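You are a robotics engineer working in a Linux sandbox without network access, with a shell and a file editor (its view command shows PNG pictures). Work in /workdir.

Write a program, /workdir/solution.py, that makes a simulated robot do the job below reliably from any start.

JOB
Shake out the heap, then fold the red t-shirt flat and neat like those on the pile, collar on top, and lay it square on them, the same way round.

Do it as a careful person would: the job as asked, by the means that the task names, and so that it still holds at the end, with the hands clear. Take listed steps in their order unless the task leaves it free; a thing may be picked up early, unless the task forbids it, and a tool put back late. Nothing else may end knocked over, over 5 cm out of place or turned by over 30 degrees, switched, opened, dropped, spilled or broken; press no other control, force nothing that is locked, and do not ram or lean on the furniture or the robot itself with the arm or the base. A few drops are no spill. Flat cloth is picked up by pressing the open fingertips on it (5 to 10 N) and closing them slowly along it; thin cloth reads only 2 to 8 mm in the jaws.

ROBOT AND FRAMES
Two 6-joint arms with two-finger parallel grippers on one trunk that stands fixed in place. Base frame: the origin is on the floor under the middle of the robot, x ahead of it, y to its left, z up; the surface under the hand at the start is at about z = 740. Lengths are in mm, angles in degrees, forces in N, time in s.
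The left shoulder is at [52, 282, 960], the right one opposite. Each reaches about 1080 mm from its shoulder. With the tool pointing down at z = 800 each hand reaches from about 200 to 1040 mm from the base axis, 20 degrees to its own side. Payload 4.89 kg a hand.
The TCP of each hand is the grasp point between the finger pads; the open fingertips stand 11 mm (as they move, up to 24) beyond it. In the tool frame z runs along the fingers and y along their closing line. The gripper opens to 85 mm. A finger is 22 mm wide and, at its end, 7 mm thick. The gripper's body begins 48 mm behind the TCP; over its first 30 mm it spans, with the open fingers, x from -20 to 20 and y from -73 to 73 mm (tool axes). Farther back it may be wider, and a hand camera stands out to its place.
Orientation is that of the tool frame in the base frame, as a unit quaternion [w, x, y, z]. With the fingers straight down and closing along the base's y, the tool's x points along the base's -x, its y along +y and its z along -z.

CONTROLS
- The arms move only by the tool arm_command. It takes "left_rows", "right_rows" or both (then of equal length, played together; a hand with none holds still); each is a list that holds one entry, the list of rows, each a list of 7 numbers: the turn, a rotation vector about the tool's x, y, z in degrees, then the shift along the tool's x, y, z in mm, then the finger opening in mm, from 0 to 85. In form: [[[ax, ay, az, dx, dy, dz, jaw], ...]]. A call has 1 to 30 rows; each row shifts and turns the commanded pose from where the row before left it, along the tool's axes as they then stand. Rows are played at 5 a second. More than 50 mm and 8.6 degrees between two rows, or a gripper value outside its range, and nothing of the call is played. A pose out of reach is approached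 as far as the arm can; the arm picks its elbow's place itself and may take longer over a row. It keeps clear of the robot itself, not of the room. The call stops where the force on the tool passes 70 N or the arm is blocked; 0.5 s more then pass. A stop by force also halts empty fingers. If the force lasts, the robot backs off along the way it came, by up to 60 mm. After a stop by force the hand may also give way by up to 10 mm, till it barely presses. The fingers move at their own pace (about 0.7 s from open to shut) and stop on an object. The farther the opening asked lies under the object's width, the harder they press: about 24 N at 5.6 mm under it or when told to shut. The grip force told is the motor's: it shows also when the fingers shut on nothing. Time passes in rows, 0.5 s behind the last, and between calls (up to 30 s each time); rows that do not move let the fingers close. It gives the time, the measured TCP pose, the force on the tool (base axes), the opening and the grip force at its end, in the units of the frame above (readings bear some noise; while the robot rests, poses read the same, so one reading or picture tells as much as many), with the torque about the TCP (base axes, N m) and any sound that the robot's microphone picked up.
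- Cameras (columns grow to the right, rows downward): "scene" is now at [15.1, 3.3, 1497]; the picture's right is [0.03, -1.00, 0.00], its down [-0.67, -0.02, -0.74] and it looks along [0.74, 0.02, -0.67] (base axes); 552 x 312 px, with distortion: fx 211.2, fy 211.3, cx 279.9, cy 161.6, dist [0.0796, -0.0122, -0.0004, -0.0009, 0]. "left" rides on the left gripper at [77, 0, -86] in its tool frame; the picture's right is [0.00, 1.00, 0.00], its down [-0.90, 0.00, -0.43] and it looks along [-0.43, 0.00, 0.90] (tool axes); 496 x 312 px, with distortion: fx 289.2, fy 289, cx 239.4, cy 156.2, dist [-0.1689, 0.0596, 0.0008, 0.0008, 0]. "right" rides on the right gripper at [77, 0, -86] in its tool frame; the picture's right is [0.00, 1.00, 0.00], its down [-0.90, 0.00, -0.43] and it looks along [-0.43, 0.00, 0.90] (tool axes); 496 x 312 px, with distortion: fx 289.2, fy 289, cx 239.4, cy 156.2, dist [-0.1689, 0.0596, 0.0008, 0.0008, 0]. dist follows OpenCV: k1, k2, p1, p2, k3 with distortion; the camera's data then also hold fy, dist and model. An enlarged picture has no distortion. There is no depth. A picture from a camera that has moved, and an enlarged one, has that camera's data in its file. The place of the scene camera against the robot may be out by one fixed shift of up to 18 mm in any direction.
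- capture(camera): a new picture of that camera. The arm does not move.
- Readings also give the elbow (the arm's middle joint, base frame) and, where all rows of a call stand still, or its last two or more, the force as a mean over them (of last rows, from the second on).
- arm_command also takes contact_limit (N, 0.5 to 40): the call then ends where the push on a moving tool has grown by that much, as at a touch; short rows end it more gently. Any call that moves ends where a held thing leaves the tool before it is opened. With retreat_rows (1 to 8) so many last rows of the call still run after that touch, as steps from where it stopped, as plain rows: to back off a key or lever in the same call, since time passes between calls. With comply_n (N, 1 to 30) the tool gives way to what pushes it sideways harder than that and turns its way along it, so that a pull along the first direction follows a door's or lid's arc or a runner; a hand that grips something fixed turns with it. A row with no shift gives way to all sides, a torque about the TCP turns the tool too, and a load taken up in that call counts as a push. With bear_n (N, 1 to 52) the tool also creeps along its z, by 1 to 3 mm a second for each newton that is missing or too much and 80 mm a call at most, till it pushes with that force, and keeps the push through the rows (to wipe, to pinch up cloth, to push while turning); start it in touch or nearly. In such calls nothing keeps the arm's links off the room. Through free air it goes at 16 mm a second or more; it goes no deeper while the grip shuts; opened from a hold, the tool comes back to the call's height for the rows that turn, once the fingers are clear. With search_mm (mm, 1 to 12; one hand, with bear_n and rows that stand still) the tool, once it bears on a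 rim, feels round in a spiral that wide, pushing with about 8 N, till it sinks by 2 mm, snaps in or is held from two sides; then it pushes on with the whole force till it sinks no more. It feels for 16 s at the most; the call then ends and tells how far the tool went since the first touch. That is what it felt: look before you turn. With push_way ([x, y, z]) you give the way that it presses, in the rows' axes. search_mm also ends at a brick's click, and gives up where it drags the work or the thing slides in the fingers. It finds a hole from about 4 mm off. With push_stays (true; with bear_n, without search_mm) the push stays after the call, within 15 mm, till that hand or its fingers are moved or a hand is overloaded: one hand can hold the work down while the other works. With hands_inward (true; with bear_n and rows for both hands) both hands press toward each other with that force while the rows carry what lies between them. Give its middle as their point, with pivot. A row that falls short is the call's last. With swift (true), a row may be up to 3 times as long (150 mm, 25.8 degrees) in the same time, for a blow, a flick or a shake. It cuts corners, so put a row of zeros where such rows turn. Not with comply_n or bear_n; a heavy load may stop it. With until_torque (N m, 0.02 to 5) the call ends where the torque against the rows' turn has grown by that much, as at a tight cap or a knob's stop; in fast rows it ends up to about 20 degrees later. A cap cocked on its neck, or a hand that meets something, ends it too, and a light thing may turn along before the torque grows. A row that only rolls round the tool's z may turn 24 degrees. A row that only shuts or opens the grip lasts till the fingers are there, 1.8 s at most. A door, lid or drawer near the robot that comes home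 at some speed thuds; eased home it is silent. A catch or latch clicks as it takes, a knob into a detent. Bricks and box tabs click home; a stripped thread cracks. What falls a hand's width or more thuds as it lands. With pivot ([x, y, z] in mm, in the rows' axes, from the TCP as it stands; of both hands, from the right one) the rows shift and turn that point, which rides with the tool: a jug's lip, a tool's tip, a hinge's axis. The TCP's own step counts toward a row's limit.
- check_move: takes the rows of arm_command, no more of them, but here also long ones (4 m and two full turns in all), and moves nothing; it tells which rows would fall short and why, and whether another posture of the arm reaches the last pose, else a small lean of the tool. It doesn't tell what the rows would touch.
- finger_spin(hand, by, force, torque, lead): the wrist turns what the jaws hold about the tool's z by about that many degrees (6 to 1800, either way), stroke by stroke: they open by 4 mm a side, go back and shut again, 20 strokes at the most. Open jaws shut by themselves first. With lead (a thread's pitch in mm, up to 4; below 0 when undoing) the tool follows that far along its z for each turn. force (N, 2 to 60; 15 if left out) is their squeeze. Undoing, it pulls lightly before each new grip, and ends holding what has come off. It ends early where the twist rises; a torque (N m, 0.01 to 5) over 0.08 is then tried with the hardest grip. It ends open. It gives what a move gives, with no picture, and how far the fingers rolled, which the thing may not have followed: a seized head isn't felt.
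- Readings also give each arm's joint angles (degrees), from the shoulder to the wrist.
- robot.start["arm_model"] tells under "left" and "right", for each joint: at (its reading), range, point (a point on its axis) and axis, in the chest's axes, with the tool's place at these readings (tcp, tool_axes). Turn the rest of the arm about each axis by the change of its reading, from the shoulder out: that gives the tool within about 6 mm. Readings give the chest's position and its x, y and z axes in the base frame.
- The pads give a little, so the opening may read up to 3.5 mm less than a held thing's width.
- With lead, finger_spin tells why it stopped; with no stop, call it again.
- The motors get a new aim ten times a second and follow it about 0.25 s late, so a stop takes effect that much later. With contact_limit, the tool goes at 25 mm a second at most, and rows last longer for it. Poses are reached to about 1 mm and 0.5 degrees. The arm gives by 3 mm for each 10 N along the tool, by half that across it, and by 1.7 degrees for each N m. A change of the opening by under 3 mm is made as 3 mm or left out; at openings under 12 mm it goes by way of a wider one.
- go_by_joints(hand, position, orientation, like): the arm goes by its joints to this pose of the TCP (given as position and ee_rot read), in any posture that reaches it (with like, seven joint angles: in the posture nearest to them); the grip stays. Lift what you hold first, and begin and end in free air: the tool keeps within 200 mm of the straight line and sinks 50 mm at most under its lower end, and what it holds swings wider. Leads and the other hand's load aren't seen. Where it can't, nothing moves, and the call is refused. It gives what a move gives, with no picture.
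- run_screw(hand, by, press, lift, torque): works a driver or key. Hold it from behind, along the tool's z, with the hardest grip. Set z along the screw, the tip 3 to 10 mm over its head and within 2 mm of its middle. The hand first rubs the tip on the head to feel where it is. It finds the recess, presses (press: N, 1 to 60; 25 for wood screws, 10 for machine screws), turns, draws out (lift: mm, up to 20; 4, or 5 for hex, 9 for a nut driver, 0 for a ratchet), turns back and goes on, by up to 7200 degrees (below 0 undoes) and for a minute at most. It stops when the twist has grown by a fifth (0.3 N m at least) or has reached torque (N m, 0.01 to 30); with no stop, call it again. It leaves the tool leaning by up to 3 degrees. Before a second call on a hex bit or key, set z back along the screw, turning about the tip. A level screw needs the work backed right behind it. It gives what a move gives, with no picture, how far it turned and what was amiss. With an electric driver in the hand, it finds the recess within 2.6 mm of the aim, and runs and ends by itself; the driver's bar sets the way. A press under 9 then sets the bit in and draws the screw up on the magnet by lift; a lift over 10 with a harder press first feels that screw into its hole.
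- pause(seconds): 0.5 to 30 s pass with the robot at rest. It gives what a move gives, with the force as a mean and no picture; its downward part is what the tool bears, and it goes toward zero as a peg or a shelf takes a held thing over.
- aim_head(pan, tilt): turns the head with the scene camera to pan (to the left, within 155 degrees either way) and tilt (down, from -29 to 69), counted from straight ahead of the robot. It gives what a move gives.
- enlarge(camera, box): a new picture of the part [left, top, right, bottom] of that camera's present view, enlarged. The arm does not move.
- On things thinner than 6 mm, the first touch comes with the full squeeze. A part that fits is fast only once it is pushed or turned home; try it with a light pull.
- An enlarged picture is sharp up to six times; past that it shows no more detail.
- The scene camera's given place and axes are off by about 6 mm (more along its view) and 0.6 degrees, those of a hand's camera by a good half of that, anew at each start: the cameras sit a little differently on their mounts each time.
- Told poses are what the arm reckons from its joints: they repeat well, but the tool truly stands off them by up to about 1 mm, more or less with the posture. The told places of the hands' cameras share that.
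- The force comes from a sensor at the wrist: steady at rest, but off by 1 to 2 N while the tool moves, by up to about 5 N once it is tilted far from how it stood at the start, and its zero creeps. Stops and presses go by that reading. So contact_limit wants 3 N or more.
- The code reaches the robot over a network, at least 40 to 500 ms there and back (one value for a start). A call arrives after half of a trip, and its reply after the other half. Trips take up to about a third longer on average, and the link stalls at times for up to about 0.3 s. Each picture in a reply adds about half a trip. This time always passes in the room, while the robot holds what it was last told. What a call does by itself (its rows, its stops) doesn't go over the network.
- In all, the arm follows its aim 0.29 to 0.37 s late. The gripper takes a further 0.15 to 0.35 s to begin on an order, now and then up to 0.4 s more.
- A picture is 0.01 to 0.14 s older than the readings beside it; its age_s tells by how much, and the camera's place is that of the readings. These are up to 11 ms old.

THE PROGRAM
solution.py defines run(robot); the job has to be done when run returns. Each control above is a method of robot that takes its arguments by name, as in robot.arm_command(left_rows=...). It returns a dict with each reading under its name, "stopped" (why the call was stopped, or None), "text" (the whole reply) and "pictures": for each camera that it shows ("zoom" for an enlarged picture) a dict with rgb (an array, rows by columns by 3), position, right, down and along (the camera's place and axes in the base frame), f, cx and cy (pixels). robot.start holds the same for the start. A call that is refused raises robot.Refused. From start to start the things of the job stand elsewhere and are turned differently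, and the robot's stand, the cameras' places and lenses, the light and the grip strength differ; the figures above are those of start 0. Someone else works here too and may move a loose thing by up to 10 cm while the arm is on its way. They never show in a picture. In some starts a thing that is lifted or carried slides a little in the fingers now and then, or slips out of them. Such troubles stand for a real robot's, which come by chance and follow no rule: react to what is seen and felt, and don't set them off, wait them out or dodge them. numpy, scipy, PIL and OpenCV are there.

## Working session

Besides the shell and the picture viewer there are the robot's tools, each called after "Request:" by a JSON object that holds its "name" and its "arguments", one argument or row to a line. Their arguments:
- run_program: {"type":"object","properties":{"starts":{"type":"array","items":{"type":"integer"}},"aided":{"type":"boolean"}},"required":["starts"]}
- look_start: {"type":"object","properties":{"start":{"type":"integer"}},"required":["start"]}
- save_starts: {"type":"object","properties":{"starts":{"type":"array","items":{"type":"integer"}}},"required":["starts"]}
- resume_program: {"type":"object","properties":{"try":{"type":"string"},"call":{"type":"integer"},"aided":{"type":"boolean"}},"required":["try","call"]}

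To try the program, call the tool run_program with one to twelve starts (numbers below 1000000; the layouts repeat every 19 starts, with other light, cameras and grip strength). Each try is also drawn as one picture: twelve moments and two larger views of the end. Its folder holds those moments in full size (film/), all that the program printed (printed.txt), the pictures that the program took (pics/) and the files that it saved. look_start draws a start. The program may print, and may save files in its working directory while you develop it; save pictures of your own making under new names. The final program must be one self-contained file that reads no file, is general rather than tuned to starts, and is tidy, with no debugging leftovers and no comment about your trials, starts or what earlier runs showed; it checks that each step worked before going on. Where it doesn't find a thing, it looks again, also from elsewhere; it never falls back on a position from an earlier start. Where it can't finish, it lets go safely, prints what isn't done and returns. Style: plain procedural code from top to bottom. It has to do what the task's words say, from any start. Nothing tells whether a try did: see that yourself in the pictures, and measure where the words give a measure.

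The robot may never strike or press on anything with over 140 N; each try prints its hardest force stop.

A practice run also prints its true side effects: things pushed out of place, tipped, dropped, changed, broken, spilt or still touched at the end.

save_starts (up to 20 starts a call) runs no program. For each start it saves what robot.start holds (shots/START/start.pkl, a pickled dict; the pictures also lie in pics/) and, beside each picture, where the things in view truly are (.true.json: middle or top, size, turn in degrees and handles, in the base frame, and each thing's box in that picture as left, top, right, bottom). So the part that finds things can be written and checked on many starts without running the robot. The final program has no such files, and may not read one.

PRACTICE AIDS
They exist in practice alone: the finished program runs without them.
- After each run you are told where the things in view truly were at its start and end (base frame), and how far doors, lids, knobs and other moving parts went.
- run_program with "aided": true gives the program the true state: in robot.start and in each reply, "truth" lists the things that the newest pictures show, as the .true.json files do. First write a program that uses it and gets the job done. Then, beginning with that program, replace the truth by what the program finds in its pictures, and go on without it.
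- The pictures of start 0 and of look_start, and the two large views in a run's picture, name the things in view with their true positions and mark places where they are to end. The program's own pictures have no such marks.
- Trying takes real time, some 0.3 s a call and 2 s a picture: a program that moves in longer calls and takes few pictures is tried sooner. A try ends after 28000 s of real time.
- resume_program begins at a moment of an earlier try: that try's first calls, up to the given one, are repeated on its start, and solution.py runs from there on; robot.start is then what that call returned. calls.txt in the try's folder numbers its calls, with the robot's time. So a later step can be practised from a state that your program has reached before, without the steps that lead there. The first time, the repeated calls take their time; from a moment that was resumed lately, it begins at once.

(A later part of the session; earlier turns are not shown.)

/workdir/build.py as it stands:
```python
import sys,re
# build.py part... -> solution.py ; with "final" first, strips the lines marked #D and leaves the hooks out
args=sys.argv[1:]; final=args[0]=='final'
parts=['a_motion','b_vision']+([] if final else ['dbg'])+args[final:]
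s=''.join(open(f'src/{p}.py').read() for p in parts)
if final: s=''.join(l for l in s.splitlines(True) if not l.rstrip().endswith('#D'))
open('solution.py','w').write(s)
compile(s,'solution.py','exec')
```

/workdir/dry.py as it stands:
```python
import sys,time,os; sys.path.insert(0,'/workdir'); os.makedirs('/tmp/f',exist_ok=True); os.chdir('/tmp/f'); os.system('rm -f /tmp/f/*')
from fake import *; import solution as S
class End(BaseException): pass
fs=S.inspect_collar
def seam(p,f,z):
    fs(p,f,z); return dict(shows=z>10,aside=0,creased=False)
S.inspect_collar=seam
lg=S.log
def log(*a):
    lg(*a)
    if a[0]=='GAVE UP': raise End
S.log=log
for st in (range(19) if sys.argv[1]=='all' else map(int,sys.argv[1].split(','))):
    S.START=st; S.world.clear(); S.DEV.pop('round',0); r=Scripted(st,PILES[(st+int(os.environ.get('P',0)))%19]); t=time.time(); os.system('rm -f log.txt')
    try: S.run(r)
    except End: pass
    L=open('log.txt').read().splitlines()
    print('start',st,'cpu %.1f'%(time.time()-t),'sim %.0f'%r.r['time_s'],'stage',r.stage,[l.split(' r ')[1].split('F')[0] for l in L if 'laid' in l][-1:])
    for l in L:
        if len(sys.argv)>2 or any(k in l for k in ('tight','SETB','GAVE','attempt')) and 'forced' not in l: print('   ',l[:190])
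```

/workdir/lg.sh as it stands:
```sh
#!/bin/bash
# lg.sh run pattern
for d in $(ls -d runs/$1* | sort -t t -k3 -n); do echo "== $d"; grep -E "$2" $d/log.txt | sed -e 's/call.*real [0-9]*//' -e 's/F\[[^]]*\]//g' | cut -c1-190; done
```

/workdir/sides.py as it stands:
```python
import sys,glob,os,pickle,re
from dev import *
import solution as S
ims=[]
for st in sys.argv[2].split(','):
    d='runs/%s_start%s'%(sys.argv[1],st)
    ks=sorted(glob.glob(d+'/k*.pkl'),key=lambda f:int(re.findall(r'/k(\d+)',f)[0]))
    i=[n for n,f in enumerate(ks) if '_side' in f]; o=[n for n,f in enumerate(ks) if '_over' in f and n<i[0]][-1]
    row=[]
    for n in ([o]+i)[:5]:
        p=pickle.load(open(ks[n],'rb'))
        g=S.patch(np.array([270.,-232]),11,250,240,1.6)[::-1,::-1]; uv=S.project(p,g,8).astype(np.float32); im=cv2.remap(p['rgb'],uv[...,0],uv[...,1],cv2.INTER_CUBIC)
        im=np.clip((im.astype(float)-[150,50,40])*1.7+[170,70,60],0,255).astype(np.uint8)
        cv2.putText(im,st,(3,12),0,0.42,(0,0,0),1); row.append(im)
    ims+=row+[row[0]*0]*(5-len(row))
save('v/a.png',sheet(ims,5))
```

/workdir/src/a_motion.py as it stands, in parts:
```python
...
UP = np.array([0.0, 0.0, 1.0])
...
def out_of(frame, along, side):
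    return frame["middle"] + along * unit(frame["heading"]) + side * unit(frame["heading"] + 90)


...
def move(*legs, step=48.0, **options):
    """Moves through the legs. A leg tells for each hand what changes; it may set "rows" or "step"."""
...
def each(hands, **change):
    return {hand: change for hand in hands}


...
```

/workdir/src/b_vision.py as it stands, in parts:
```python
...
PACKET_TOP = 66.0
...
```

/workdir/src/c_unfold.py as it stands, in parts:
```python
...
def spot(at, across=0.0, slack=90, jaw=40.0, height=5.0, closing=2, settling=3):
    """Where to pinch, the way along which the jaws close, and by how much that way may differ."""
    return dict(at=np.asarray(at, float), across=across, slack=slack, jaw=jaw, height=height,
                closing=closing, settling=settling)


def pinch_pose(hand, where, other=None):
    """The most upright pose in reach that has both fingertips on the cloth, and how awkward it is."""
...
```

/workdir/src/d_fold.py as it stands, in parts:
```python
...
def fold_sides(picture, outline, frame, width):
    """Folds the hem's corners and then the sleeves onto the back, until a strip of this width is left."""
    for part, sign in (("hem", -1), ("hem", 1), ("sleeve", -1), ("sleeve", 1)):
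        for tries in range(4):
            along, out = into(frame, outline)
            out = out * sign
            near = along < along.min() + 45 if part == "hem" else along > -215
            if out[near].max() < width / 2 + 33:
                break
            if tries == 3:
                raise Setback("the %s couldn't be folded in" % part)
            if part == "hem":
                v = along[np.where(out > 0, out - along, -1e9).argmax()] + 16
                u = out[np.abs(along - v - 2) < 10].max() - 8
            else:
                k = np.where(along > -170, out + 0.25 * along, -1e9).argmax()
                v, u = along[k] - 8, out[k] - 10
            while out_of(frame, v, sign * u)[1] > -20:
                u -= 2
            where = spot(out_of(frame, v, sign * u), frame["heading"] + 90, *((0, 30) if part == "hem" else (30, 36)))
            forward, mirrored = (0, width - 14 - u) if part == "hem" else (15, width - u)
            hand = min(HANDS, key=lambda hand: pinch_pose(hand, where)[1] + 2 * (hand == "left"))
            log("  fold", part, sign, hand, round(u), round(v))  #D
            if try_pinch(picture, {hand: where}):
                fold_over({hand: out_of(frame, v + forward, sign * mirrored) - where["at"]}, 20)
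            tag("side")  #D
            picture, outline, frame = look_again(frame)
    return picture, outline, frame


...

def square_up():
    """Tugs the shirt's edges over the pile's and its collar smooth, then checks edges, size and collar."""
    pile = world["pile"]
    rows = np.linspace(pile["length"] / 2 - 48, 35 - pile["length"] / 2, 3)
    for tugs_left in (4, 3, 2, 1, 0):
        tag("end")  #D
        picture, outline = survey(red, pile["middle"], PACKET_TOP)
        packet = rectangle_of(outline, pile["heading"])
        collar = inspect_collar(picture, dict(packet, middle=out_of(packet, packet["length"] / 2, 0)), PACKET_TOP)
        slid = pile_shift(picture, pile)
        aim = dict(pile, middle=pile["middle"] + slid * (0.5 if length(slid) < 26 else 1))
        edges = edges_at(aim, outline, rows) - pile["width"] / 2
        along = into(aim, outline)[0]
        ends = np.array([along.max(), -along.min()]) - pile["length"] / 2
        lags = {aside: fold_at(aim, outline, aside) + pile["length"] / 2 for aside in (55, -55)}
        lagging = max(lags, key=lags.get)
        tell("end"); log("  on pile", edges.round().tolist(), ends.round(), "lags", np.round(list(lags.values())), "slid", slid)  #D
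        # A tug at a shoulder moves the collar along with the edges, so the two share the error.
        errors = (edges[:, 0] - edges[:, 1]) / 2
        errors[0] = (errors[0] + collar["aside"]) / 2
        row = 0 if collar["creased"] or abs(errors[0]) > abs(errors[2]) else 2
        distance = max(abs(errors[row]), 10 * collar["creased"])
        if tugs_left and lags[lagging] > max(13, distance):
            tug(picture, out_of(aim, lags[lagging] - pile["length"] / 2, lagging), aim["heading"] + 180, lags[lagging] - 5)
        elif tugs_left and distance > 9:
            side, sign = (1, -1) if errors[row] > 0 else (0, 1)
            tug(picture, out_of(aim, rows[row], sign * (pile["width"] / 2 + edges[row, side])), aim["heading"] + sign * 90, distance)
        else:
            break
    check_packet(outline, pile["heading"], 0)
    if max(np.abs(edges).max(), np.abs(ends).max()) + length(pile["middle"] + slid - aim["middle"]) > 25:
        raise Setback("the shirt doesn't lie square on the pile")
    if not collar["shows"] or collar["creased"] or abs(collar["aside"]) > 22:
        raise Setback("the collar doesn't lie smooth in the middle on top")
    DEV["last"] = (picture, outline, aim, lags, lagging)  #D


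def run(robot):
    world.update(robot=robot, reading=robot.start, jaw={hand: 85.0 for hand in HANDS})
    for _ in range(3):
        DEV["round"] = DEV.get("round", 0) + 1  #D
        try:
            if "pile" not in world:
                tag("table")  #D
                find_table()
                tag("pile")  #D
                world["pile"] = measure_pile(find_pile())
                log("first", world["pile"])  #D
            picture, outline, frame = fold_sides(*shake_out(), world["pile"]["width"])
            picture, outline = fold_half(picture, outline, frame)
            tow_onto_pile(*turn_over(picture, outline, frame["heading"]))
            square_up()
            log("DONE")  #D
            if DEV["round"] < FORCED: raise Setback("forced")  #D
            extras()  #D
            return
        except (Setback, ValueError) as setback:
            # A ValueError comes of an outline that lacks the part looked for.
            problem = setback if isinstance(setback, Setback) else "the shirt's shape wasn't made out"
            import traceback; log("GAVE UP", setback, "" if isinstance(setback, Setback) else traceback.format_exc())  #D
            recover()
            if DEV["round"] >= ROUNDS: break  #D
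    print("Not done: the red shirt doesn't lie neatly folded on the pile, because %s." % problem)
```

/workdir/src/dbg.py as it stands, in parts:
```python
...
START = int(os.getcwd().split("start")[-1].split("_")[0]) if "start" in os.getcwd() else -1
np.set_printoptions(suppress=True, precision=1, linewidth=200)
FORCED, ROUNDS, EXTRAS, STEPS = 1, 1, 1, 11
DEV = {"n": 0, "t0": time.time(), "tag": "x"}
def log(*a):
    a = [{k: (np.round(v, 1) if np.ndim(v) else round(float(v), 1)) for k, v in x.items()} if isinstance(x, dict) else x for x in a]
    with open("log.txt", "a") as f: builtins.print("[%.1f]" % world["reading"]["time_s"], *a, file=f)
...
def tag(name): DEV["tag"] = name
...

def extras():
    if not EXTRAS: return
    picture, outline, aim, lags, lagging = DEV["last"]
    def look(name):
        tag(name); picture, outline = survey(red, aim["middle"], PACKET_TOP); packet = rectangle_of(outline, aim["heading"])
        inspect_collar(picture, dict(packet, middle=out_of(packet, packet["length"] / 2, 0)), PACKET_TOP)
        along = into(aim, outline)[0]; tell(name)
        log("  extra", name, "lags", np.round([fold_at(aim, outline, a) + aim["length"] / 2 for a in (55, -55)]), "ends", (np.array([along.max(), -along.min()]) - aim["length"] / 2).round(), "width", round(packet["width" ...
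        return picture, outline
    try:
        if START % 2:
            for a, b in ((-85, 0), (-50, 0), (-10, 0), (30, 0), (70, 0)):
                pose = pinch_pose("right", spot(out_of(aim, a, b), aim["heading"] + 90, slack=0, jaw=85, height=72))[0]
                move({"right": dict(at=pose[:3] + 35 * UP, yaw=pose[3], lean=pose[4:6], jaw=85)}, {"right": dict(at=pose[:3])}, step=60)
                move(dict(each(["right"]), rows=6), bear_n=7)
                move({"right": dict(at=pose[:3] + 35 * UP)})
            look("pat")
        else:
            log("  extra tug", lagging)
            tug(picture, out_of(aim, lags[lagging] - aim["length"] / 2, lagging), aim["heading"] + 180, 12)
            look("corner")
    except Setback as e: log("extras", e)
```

```bash
cd /workdir; python endv.py 031 last 6; python tb.py 031 >/tmp/tb.txt; python endv.py 031 last 6; cat /tmp/tb.txt; ./lg.sh 031 "on pile|packet \{|extra " | sed -e 's/packet {.*sizes/sizes/' | head -120
```

```text
== runs/031_start135
[210.0]   sizes [ 2.9 -1.9] out 10 corners [13.  8.]
[241.8]   sizes [38.8 18.1] out 12 corners [21. 14.]
== runs/031_start136
[229.3]   sizes [ 6.9 -8.9] out 10 corners [4. 8.]
[264.6]   sizes [18.2 16.2] out 5 corners [12. 12.]
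[301.4]   on pile [[-10.0, 6.0], [-8.0, 2.0], [-27.0, -3.0]] [16.  6.] lags [27. -1.] slid [0.3 4. ]
[318.7]   on pile [[17.0, -14.0], [-2.0, -5.0], [-7.0, -2.0]] [-3. 14.] lags [ 9. -5.] slid [0. 0.]
[337.2]   on pile [[-4.0, 9.0], [-15.0, 10.0], [-12.0, 7.0]] [ 1. 11.] lags [15. -5.] slid [0.1 2. ]
[355.2]   on pile [[13.0, -6.0], [-4.0, 3.0], [-12.0, 6.0]] [-7. 17.] lags [ 4. -9.] slid [0. 0.]
[373.0]   on pile [[-0.0, 11.0], [-13.0, 16.0], [-14.0, 12.0]] [-3. 14.] lags [ 11. -11.] slid [0.1 2. ]
[373.0]   sizes [0.1 9.1] out 9 corners [30. 13.]
[373.0]   extra tug 55
[391.5]   extra corner lags [ -7. -17.] ends [-12.  24.] width 175
== runs/031_start137
[214.2]   sizes [-3.6 -6.7] out 5 corners [5. 4.]
[244.8]   sizes [8.9 5. ] out 4 corners [ 9. 12.]
[272.2]   on pile [[11.0, 6.0], [10.0, 4.0], [6.0, -3.0]] [7. 7.] lags [-3. -6.] slid [0. 0.]
[272.2]   sizes [10.3 14.3] out 3 corners [12. 10.]
[300.0]   extra pat lags [-5. -6.] ends [7. 6.] width 186
== runs/031_start139
[211.4]   sizes [  6.4 -12.3] out 4 corners [3. 3.]
[244.0]   sizes [14.3  4. ] out 3 corners [10. 10.]
[271.0]   on pile [[5.0, 11.0], [7.0, 12.0], [-3.0, 2.0]] [6. 2.] lags [5. 2.] slid [0. 0.]
[271.0]   sizes [13.2  8.6] out 4 corners [15. 16.]
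[298.1]   extra pat lags [ 3. -0.] ends [6. 4.] width 187
== runs/031_start140
[235.4]   sizes [1.2 4.8] out 11 corners [5. 2.]
[270.3]   sizes [25.2 12.9] out 10 corners [ 8. 13.]
[301.2]   on pile [[10.0, 8.0], [6.0, 8.0], [3.0, 4.0]] [ 8. 11.] lags [-1. -4.] slid [0. 0.]
[301.2]   sizes [12.6 19.1] out 5 corners [21. 14.]
[301.2]   extra tug 55
[318.9]   extra corner lags [-10.  -9.] ends [-5. 21.] width 190
== runs/031_start141
[234.8]   sizes [-1.3  0.1] out 9 corners [7. 2.]
[271.4]   sizes [3.2 6.4] out 3 corners [6. 9.]
[305.0]   on pile [[-10.0, 19.0], [-1.0, 16.0], [1.0, 5.0]] [ 4. 10.] lags [ 3. -8.] slid [0.8 1.8]
[305.0]   sizes [ 9.2 14.4] out 3 corners [12.  9.]
[339.5]   extra pat lags [ 1. -8.] ends [ 5. 11.] width 182
== runs/031_start142
[212.2]   sizes [11.2  7.1] out 5 corners [ 5. 10.]
[244.2]   sizes [10.9  5.3] out 8 corners [13.  8.]
[269.9]   on pile [[7.0, 8.0], [7.0, 9.0], [7.0, 0.0]] [6. 6.] lags [ 6. -4.] slid [0. 0.]
[269.9]   sizes [11.7 11.3] out 3 corners [19. 10.]
[269.9]   extra tug 55
[284.9]   extra corner lags [-14.  -9.] ends [-5. 17.] width 187
== runs/031_start143
[236.7]   sizes [0.2 0.2] out 7 corners [3. 4.]
[275.3]   sizes [17.3 16.4] out 3 corners [ 8. 21.]
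[309.1]   on pile [[-7.0, 19.0], [-5.0, 17.0], [-4.0, 6.0]] [-0. 10.] lags [-3. -8.] slid [0. 0.]
[327.6]   on pile [[5.0, 14.0], [7.0, 13.0], [4.0, 2.0]] [5. 6.] lags [-3. -2.] slid [0. 0.]
[327.6]   sizes [16.5 13. ] out 3 corners [12. 19.]
[359.4]   extra pat lags [-3. -4.] ends [5. 6.] width 190
== runs/031_start145
[208.3]   sizes [-0.7  4.1] out 6 corners [6. 2.]
[244.0]   sizes [4.9 5.8] out 5 corners [8. 8.]
[274.8]   on pile [[0.0, 5.0], [6.0, 6.0], [7.0, 2.0]] [0. 9.] lags [-4. -8.] slid [0. 0.]
[274.8]   sizes [7.5 8.2] out 2 corners [9. 6.]
[306.8]   extra pat lags [-6. -9.] ends [1. 9.] width 181
== runs/031_start146
[234.9]   sizes [6.2 4.4] out 7 corners [ 5. 11.]
[273.6]   sizes [52.3 24.5] out 19 corners [40. 33.]
== runs/031_start148
[204.6]   sizes [ 4.1 -0.6] out 8 corners [3. 3.]
[237.7]   sizes [5.8 9.6] out 8 corners [12.  4.]
[266.9]   on pile [[-1.0, 2.0], [5.0, 3.0], [11.0, -3.0]] [7. 8.] lags [ 0. -8.] slid [0. 0.]
[266.9]   sizes [ 3.  10.8] out 6 corners [7. 8.]
[266.9]   extra tug 55
[282.8]   extra corner lags [-21. -12.] ends [-16.  23.] width 174
== runs/031_start150
[231.7]   sizes [-4.7  1.3] out 5 corners [ 4. 15.]
[268.5]   sizes [21.2  9.5] out 8 corners [22. 14.]
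[300.0]   on pile [[21.0, 8.0], [13.0, 11.0], [0.0, 2.0]] [-1. 12.] lags [-7. -7.] slid [0. 0.]
[300.0]   sizes [17.6  8.3] out 7 corners [28. 19.]
[300.0]   extra tug 55
[318.4]   extra corner lags [-14. -14.] ends [-15.  19.] width 189Traceback (most recent call last):
  File "/workdir/tb.py", line 7, in <module>
    p=pickle.load(open(srt('/k*_end.pkl')[-1],'rb')); t=p['truth']
                       ~~~~~~~~~~~~~~~~~~^^^^
IndexError: list index out of range
```

View /workdir/v/a.png

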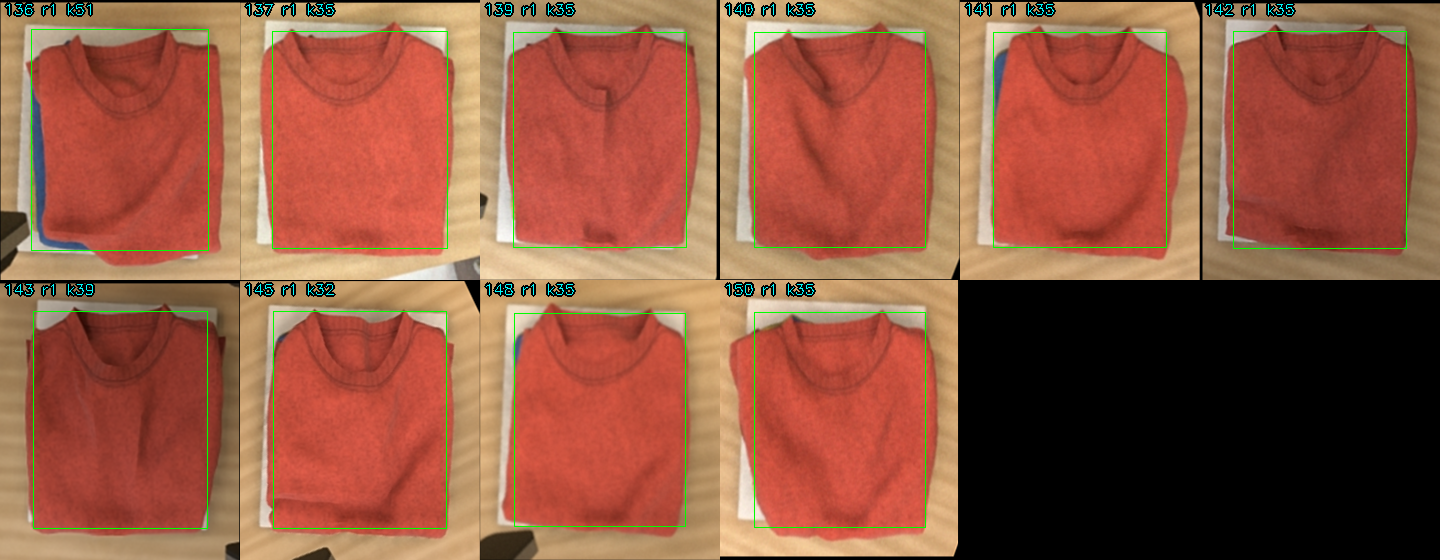

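```bash
cd /workdir; STRIP=1 python pk.py 031 135,146,140,145,150,143; cp v/a.png v/b.png; python sides.py 031 135,146,150,137
```

```text
(no output)
```

View /workdir/v/b.png

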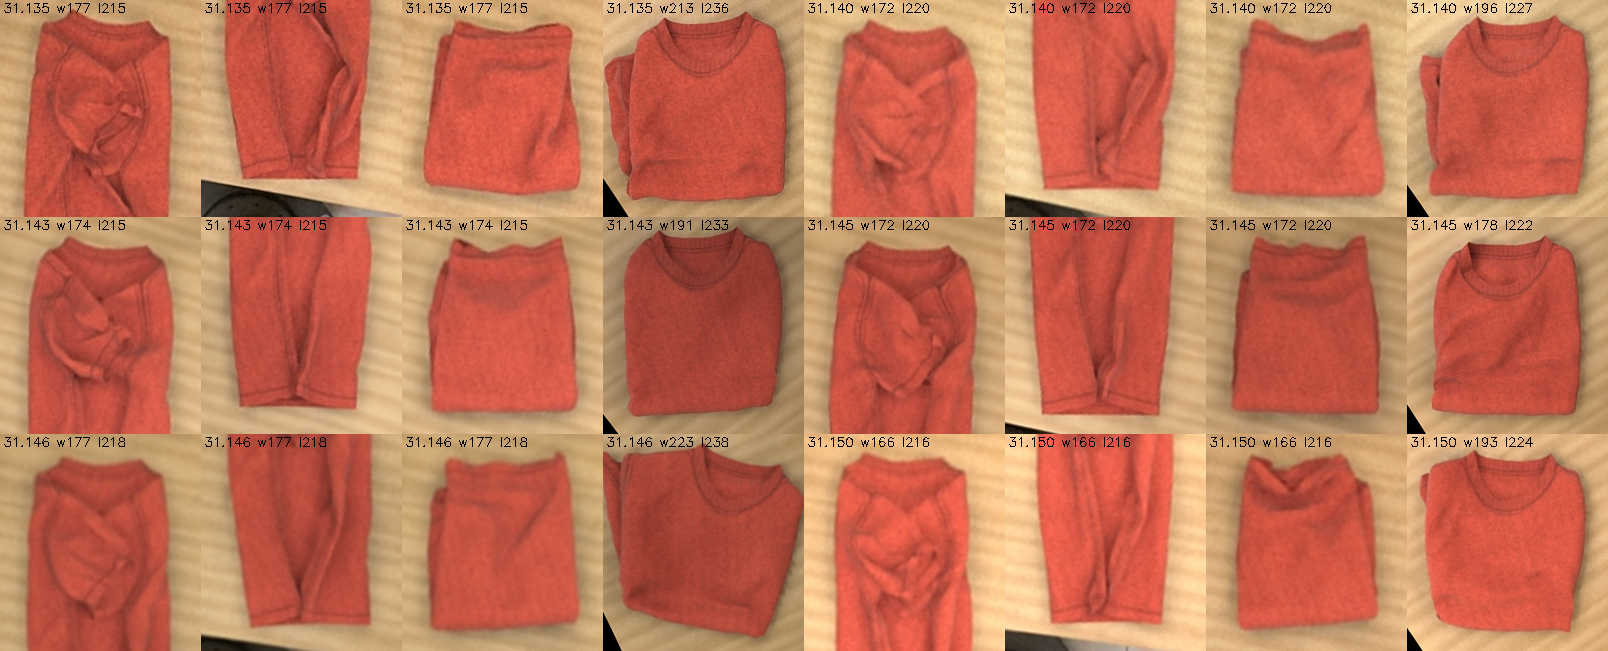

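View /workdir/v/a.png

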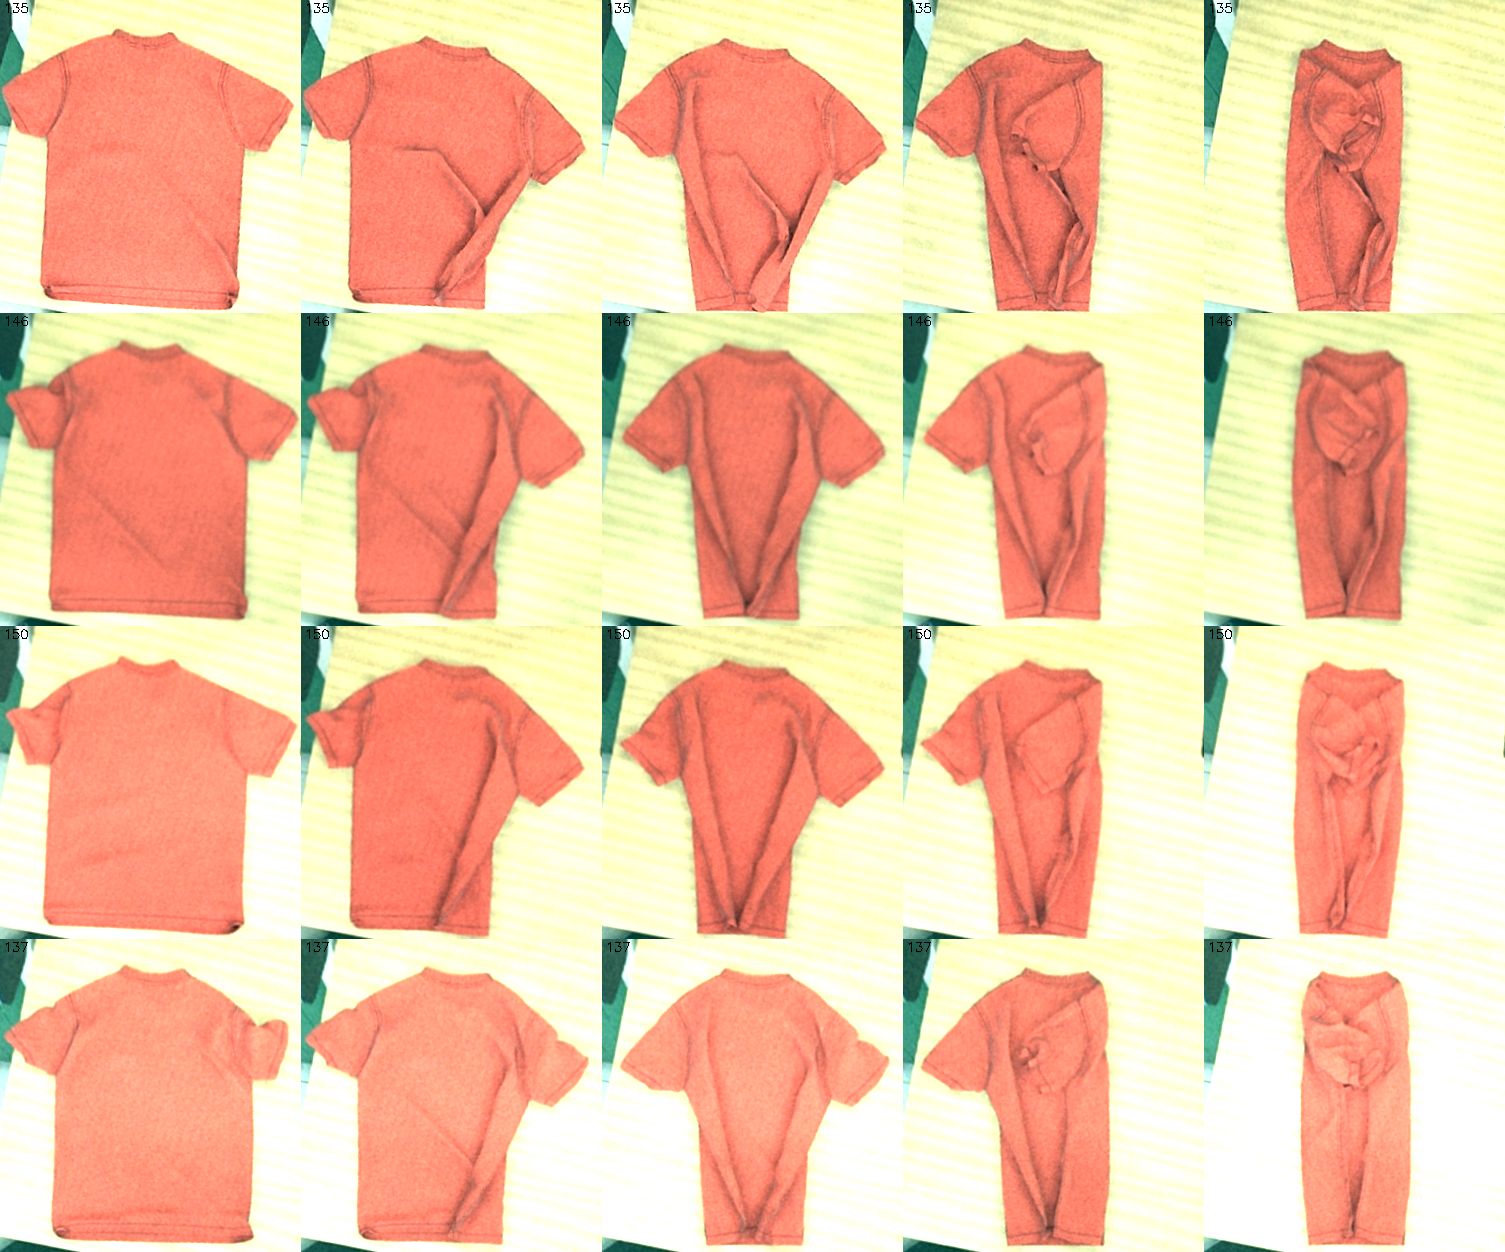

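```bash
cd /workdir; ls old old/* | head -60; ls runs | sed 's/_start.*//' | uniq -c | tr '\n' ' '; for r in $(ls runs | sed 's/_start.*//' | uniq); do d=$(ls -d runs/${r}_* | head -1); echo -n "$r: "; grep -hE "^\[[0-9.]+\]   fold" $d/log.txt 2>/dev/null | head -4 | awk '{printf "%s %s %s; ", $3,$4,$5}'; echo; done
```

```text
old/e.py
old/kin.py
old/ks.py

old:
017
019
025
026
e.py
kin.py
ks.py
src_010

old/017:
a_motion.py
b_vision.py
c_unfold.py
d_fold.py
dbg.py
e_exp.py
t_look.py

old/019:
a_motion.py
b_vision.py
c_unfold.py
d_fold.py
dbg.py
e_exp.py
t_look.py

old/025:
a_motion.py
b_vision.py
c_unfold.py
d_fold.py
dbg.py
e_exp.py
t_look.py

old/026:
a_motion.py
b_vision.py
c_unfold.py
d_fold.py
dbg.py
e_exp.py
solution027.py
t_look.py

old/src_010:
a_motion.py
b_vision.py
c_unfold.py
d_fold.py
dbg.py
e_exp.py
t_look.py
      1 002       1 003       1 004       4 005      12 006       2 007      12 008       7 009      12 010       1 011       1 012       1 013       1 014       1 015       1 016      12 017      12 018      12 019       1 020       1 021       1 022       1 023       1 024      12 025      12 026      12 027       1 028       1 029       1 030      12 031 002: 
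003: 
004: 
005: 
006: 
007: 
008: 
009: 
010: left 149 411; right 178 73; left 200 144; right 90 271; 
011: 
012: 
013: 
014: 
015: 
016: 
017: hem -1 right; hem 1 right; sleeve -1 right; sleeve 1 right; 
018: hem -1 right; hem 1 right; sleeve -1 right; sleeve 1 right; 
019: hem -1 right; hem 1 right; sleeve -1 right; sleeve 1 right; 
020: 
021: 
022: 
023: 
024: 
025: hem -1 right; hem 1 right; sleeve -1 right; sleeve 1 right; 
026: hem -1 right; hem 1 right; sleeve -1 right; sleeve 1 right; 
027: hem -1 right; hem 1 right; sleeve -1 right; sleeve 1 right; 
028: 
029: 
030: 
031: hem -1 right; hem 1 right; sleeve -1 right; sleeve 1 right; 
```

```bash
cd /workdir; mkdir -p old/031; cp src/*.py old/031/; python - <<'E'
s=open('src/d_fold.py').read()
s=s.replace('''    for part, sign in (("hem", -1), ("hem", 1), ("sleeve", -1), ("sleeve", 1)):
''','''    for part, sign in ORDER:
''')
s=s.replace('''            forward, mirrored = (0, width - 14 - u) if part == "hem" else (15, width - u)
''','''            forward, mirrored = (0, width - 14 - u) if part == "hem" else (15, width - u)
            if VARIANT == 0 and part == "sleeve": forward = 28  #D
            if VARIANT == 1: forward = 0 if part == "sleeve" else along.min() + 14 - v  #D
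            log("  forward", round(forward))  #D
''')
s=s.replace('''def square_up():
    """Tugs the shirt's edges over the pile's and its collar smooth, then checks edges, size and collar."""
''','''def pat_flat(pile):
    """Presses the open fingertips on the shirt at one place after another, from its fold to its collar."""
    for along in (-85, -50, -10, 30, 70):
        pose = pinch_pose("right", spot(out_of(pile, along, 0), pile["heading"] + 90, slack=0, jaw=85, height=PACKET_TOP + 6))[0]
        move({"right": dict(at=pose[:3] + 35 * UP, yaw=pose[3], lean=pose[4:6], jaw=85)}, {"right": dict(at=pose[:3])}, step=60)
        move(dict(each(["right"]), rows=6), bear_n=7)
        move({"right": dict(at=pose[:3] + 35 * UP)})


def square_up():
    """Pats the shirt flat, tugs its edges over the pile's and its collar smooth, and checks edges, size and collar."""
''')
s=s.replace('''    for tugs_left in (4, 3, 2, 1, 0):
        tag("end")  #D
''','''    for tugs_left in (4, 3, 2, 1, 0):
        pat_flat(pile)
        tag("end")  #D
''')
s=s.replace('lags[lagging] > max(13, distance)','lags[lagging] > max(15, distance)').replace('+ 180, lags[lagging] - 5)','+ 180, lags[lagging] - 9)')
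s=s.replace('''world["pile"]["width"])
            picture, outline = fold_half''','''world["pile"]["width"] - 3)
            picture, outline = fold_half''')
s=s.replace('''    DEV["last"] = (picture, outline, aim, lags, lagging)  #D\n''','').replace('''            extras()  #D\n''','')
open('src/d_fold.py','w').write(s)
s=open('src/dbg.py').read()
s=s[:s.index('def extras')]
s=s.replace('FORCED, ROUNDS, EXTRAS, STEPS = 1, 1, 1, 11\n','''FORCED, ROUNDS, STEPS = 1, 1, 11
VARIANT = 1 if START in (135, 146, 140, 143, 139, 148, 137) else 0
ORDER = (("sleeve", -1), ("sleeve", 1), ("hem", -1), ("hem", 1)) if VARIANT == 1 else (("hem", -1), ("hem", 1), ("sleeve", -1), ("sleeve", 1))
''')
open('src/dbg.py','w').write(s)
E
python build.py c_unfold d_fold; python dry.py all 2>&1 | tail -40
```

```text
start 0 cpu 3.6 sim 229 stage 11 ['[ 263 -689   70  -69   37   14] ']
start 1 cpu 3.8 sim 229 stage 11 ['[ 113 -722   70  -61   35   19] ']
start 2 cpu 3.7 sim 228 stage 11 ['[ 183 -660   70  -82   20    3] ']
start 3 cpu 3.8 sim 231 stage 11 ['[ 239 -664   70  -93   40   -2] ']
start 4 cpu 3.0 sim 228 stage 11 ['[  96 -632   70 -107   23   -7] ']
start 5 cpu 3.9 sim 233 stage 11 ['[ 184 -684   70  -84   40    4] ']
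start 6 cpu 3.4 sim 232 stage 11 ['[ 214 -642   70  -71   38   13] ']
start 7 cpu 3.6 sim 232 stage 11 ['[ 209 -687   70  -68   37   15] ']
start 8 cpu 3.0 sim 229 stage 11 ['[ 157 -587   70 -113   22   -9] ']
start 9 cpu 3.5 sim 230 stage 11 ['[ 150 -705   70  -75    8    2] ']
start 10 cpu 3.6 sim 233 stage 11 ['[ 141 -667   70  -90   40    0] ']
start 11 cpu 4.4 sim 233 stage 11 ['[ 182 -714   70  -94   40   -3] ']
start 12 cpu 4.5 sim 233 stage 11 ['[ 193 -573   70 -120   21  -12] ']
start 13 cpu 4.0 sim 234 stage 11 ['[ 213 -703   70 -103   31   -7] ']
    [191.4]   tight right 5 [ 539. -658.  132.   37.   11.   -8.    0.]
start 14 cpu 3.4 sim 229 stage 11 ['[ 151 -636   70  -92   32   -1] ']
start 15 cpu 3.3 sim 230 stage 11 ['[ 188 -617   70 -103   27   -6] ']
start 16 cpu 3.4 sim 230 stage 11 ['[ 245 -684   70 -101   39   -8] ']
start 17 cpu 2.9 sim 229 stage 11 ['[ 161 -745   70  -69   37   14] ']
start 18 cpu 3.6 sim 232 stage 11 ['[ 236 -623   70  -98   40   -6] ']
```

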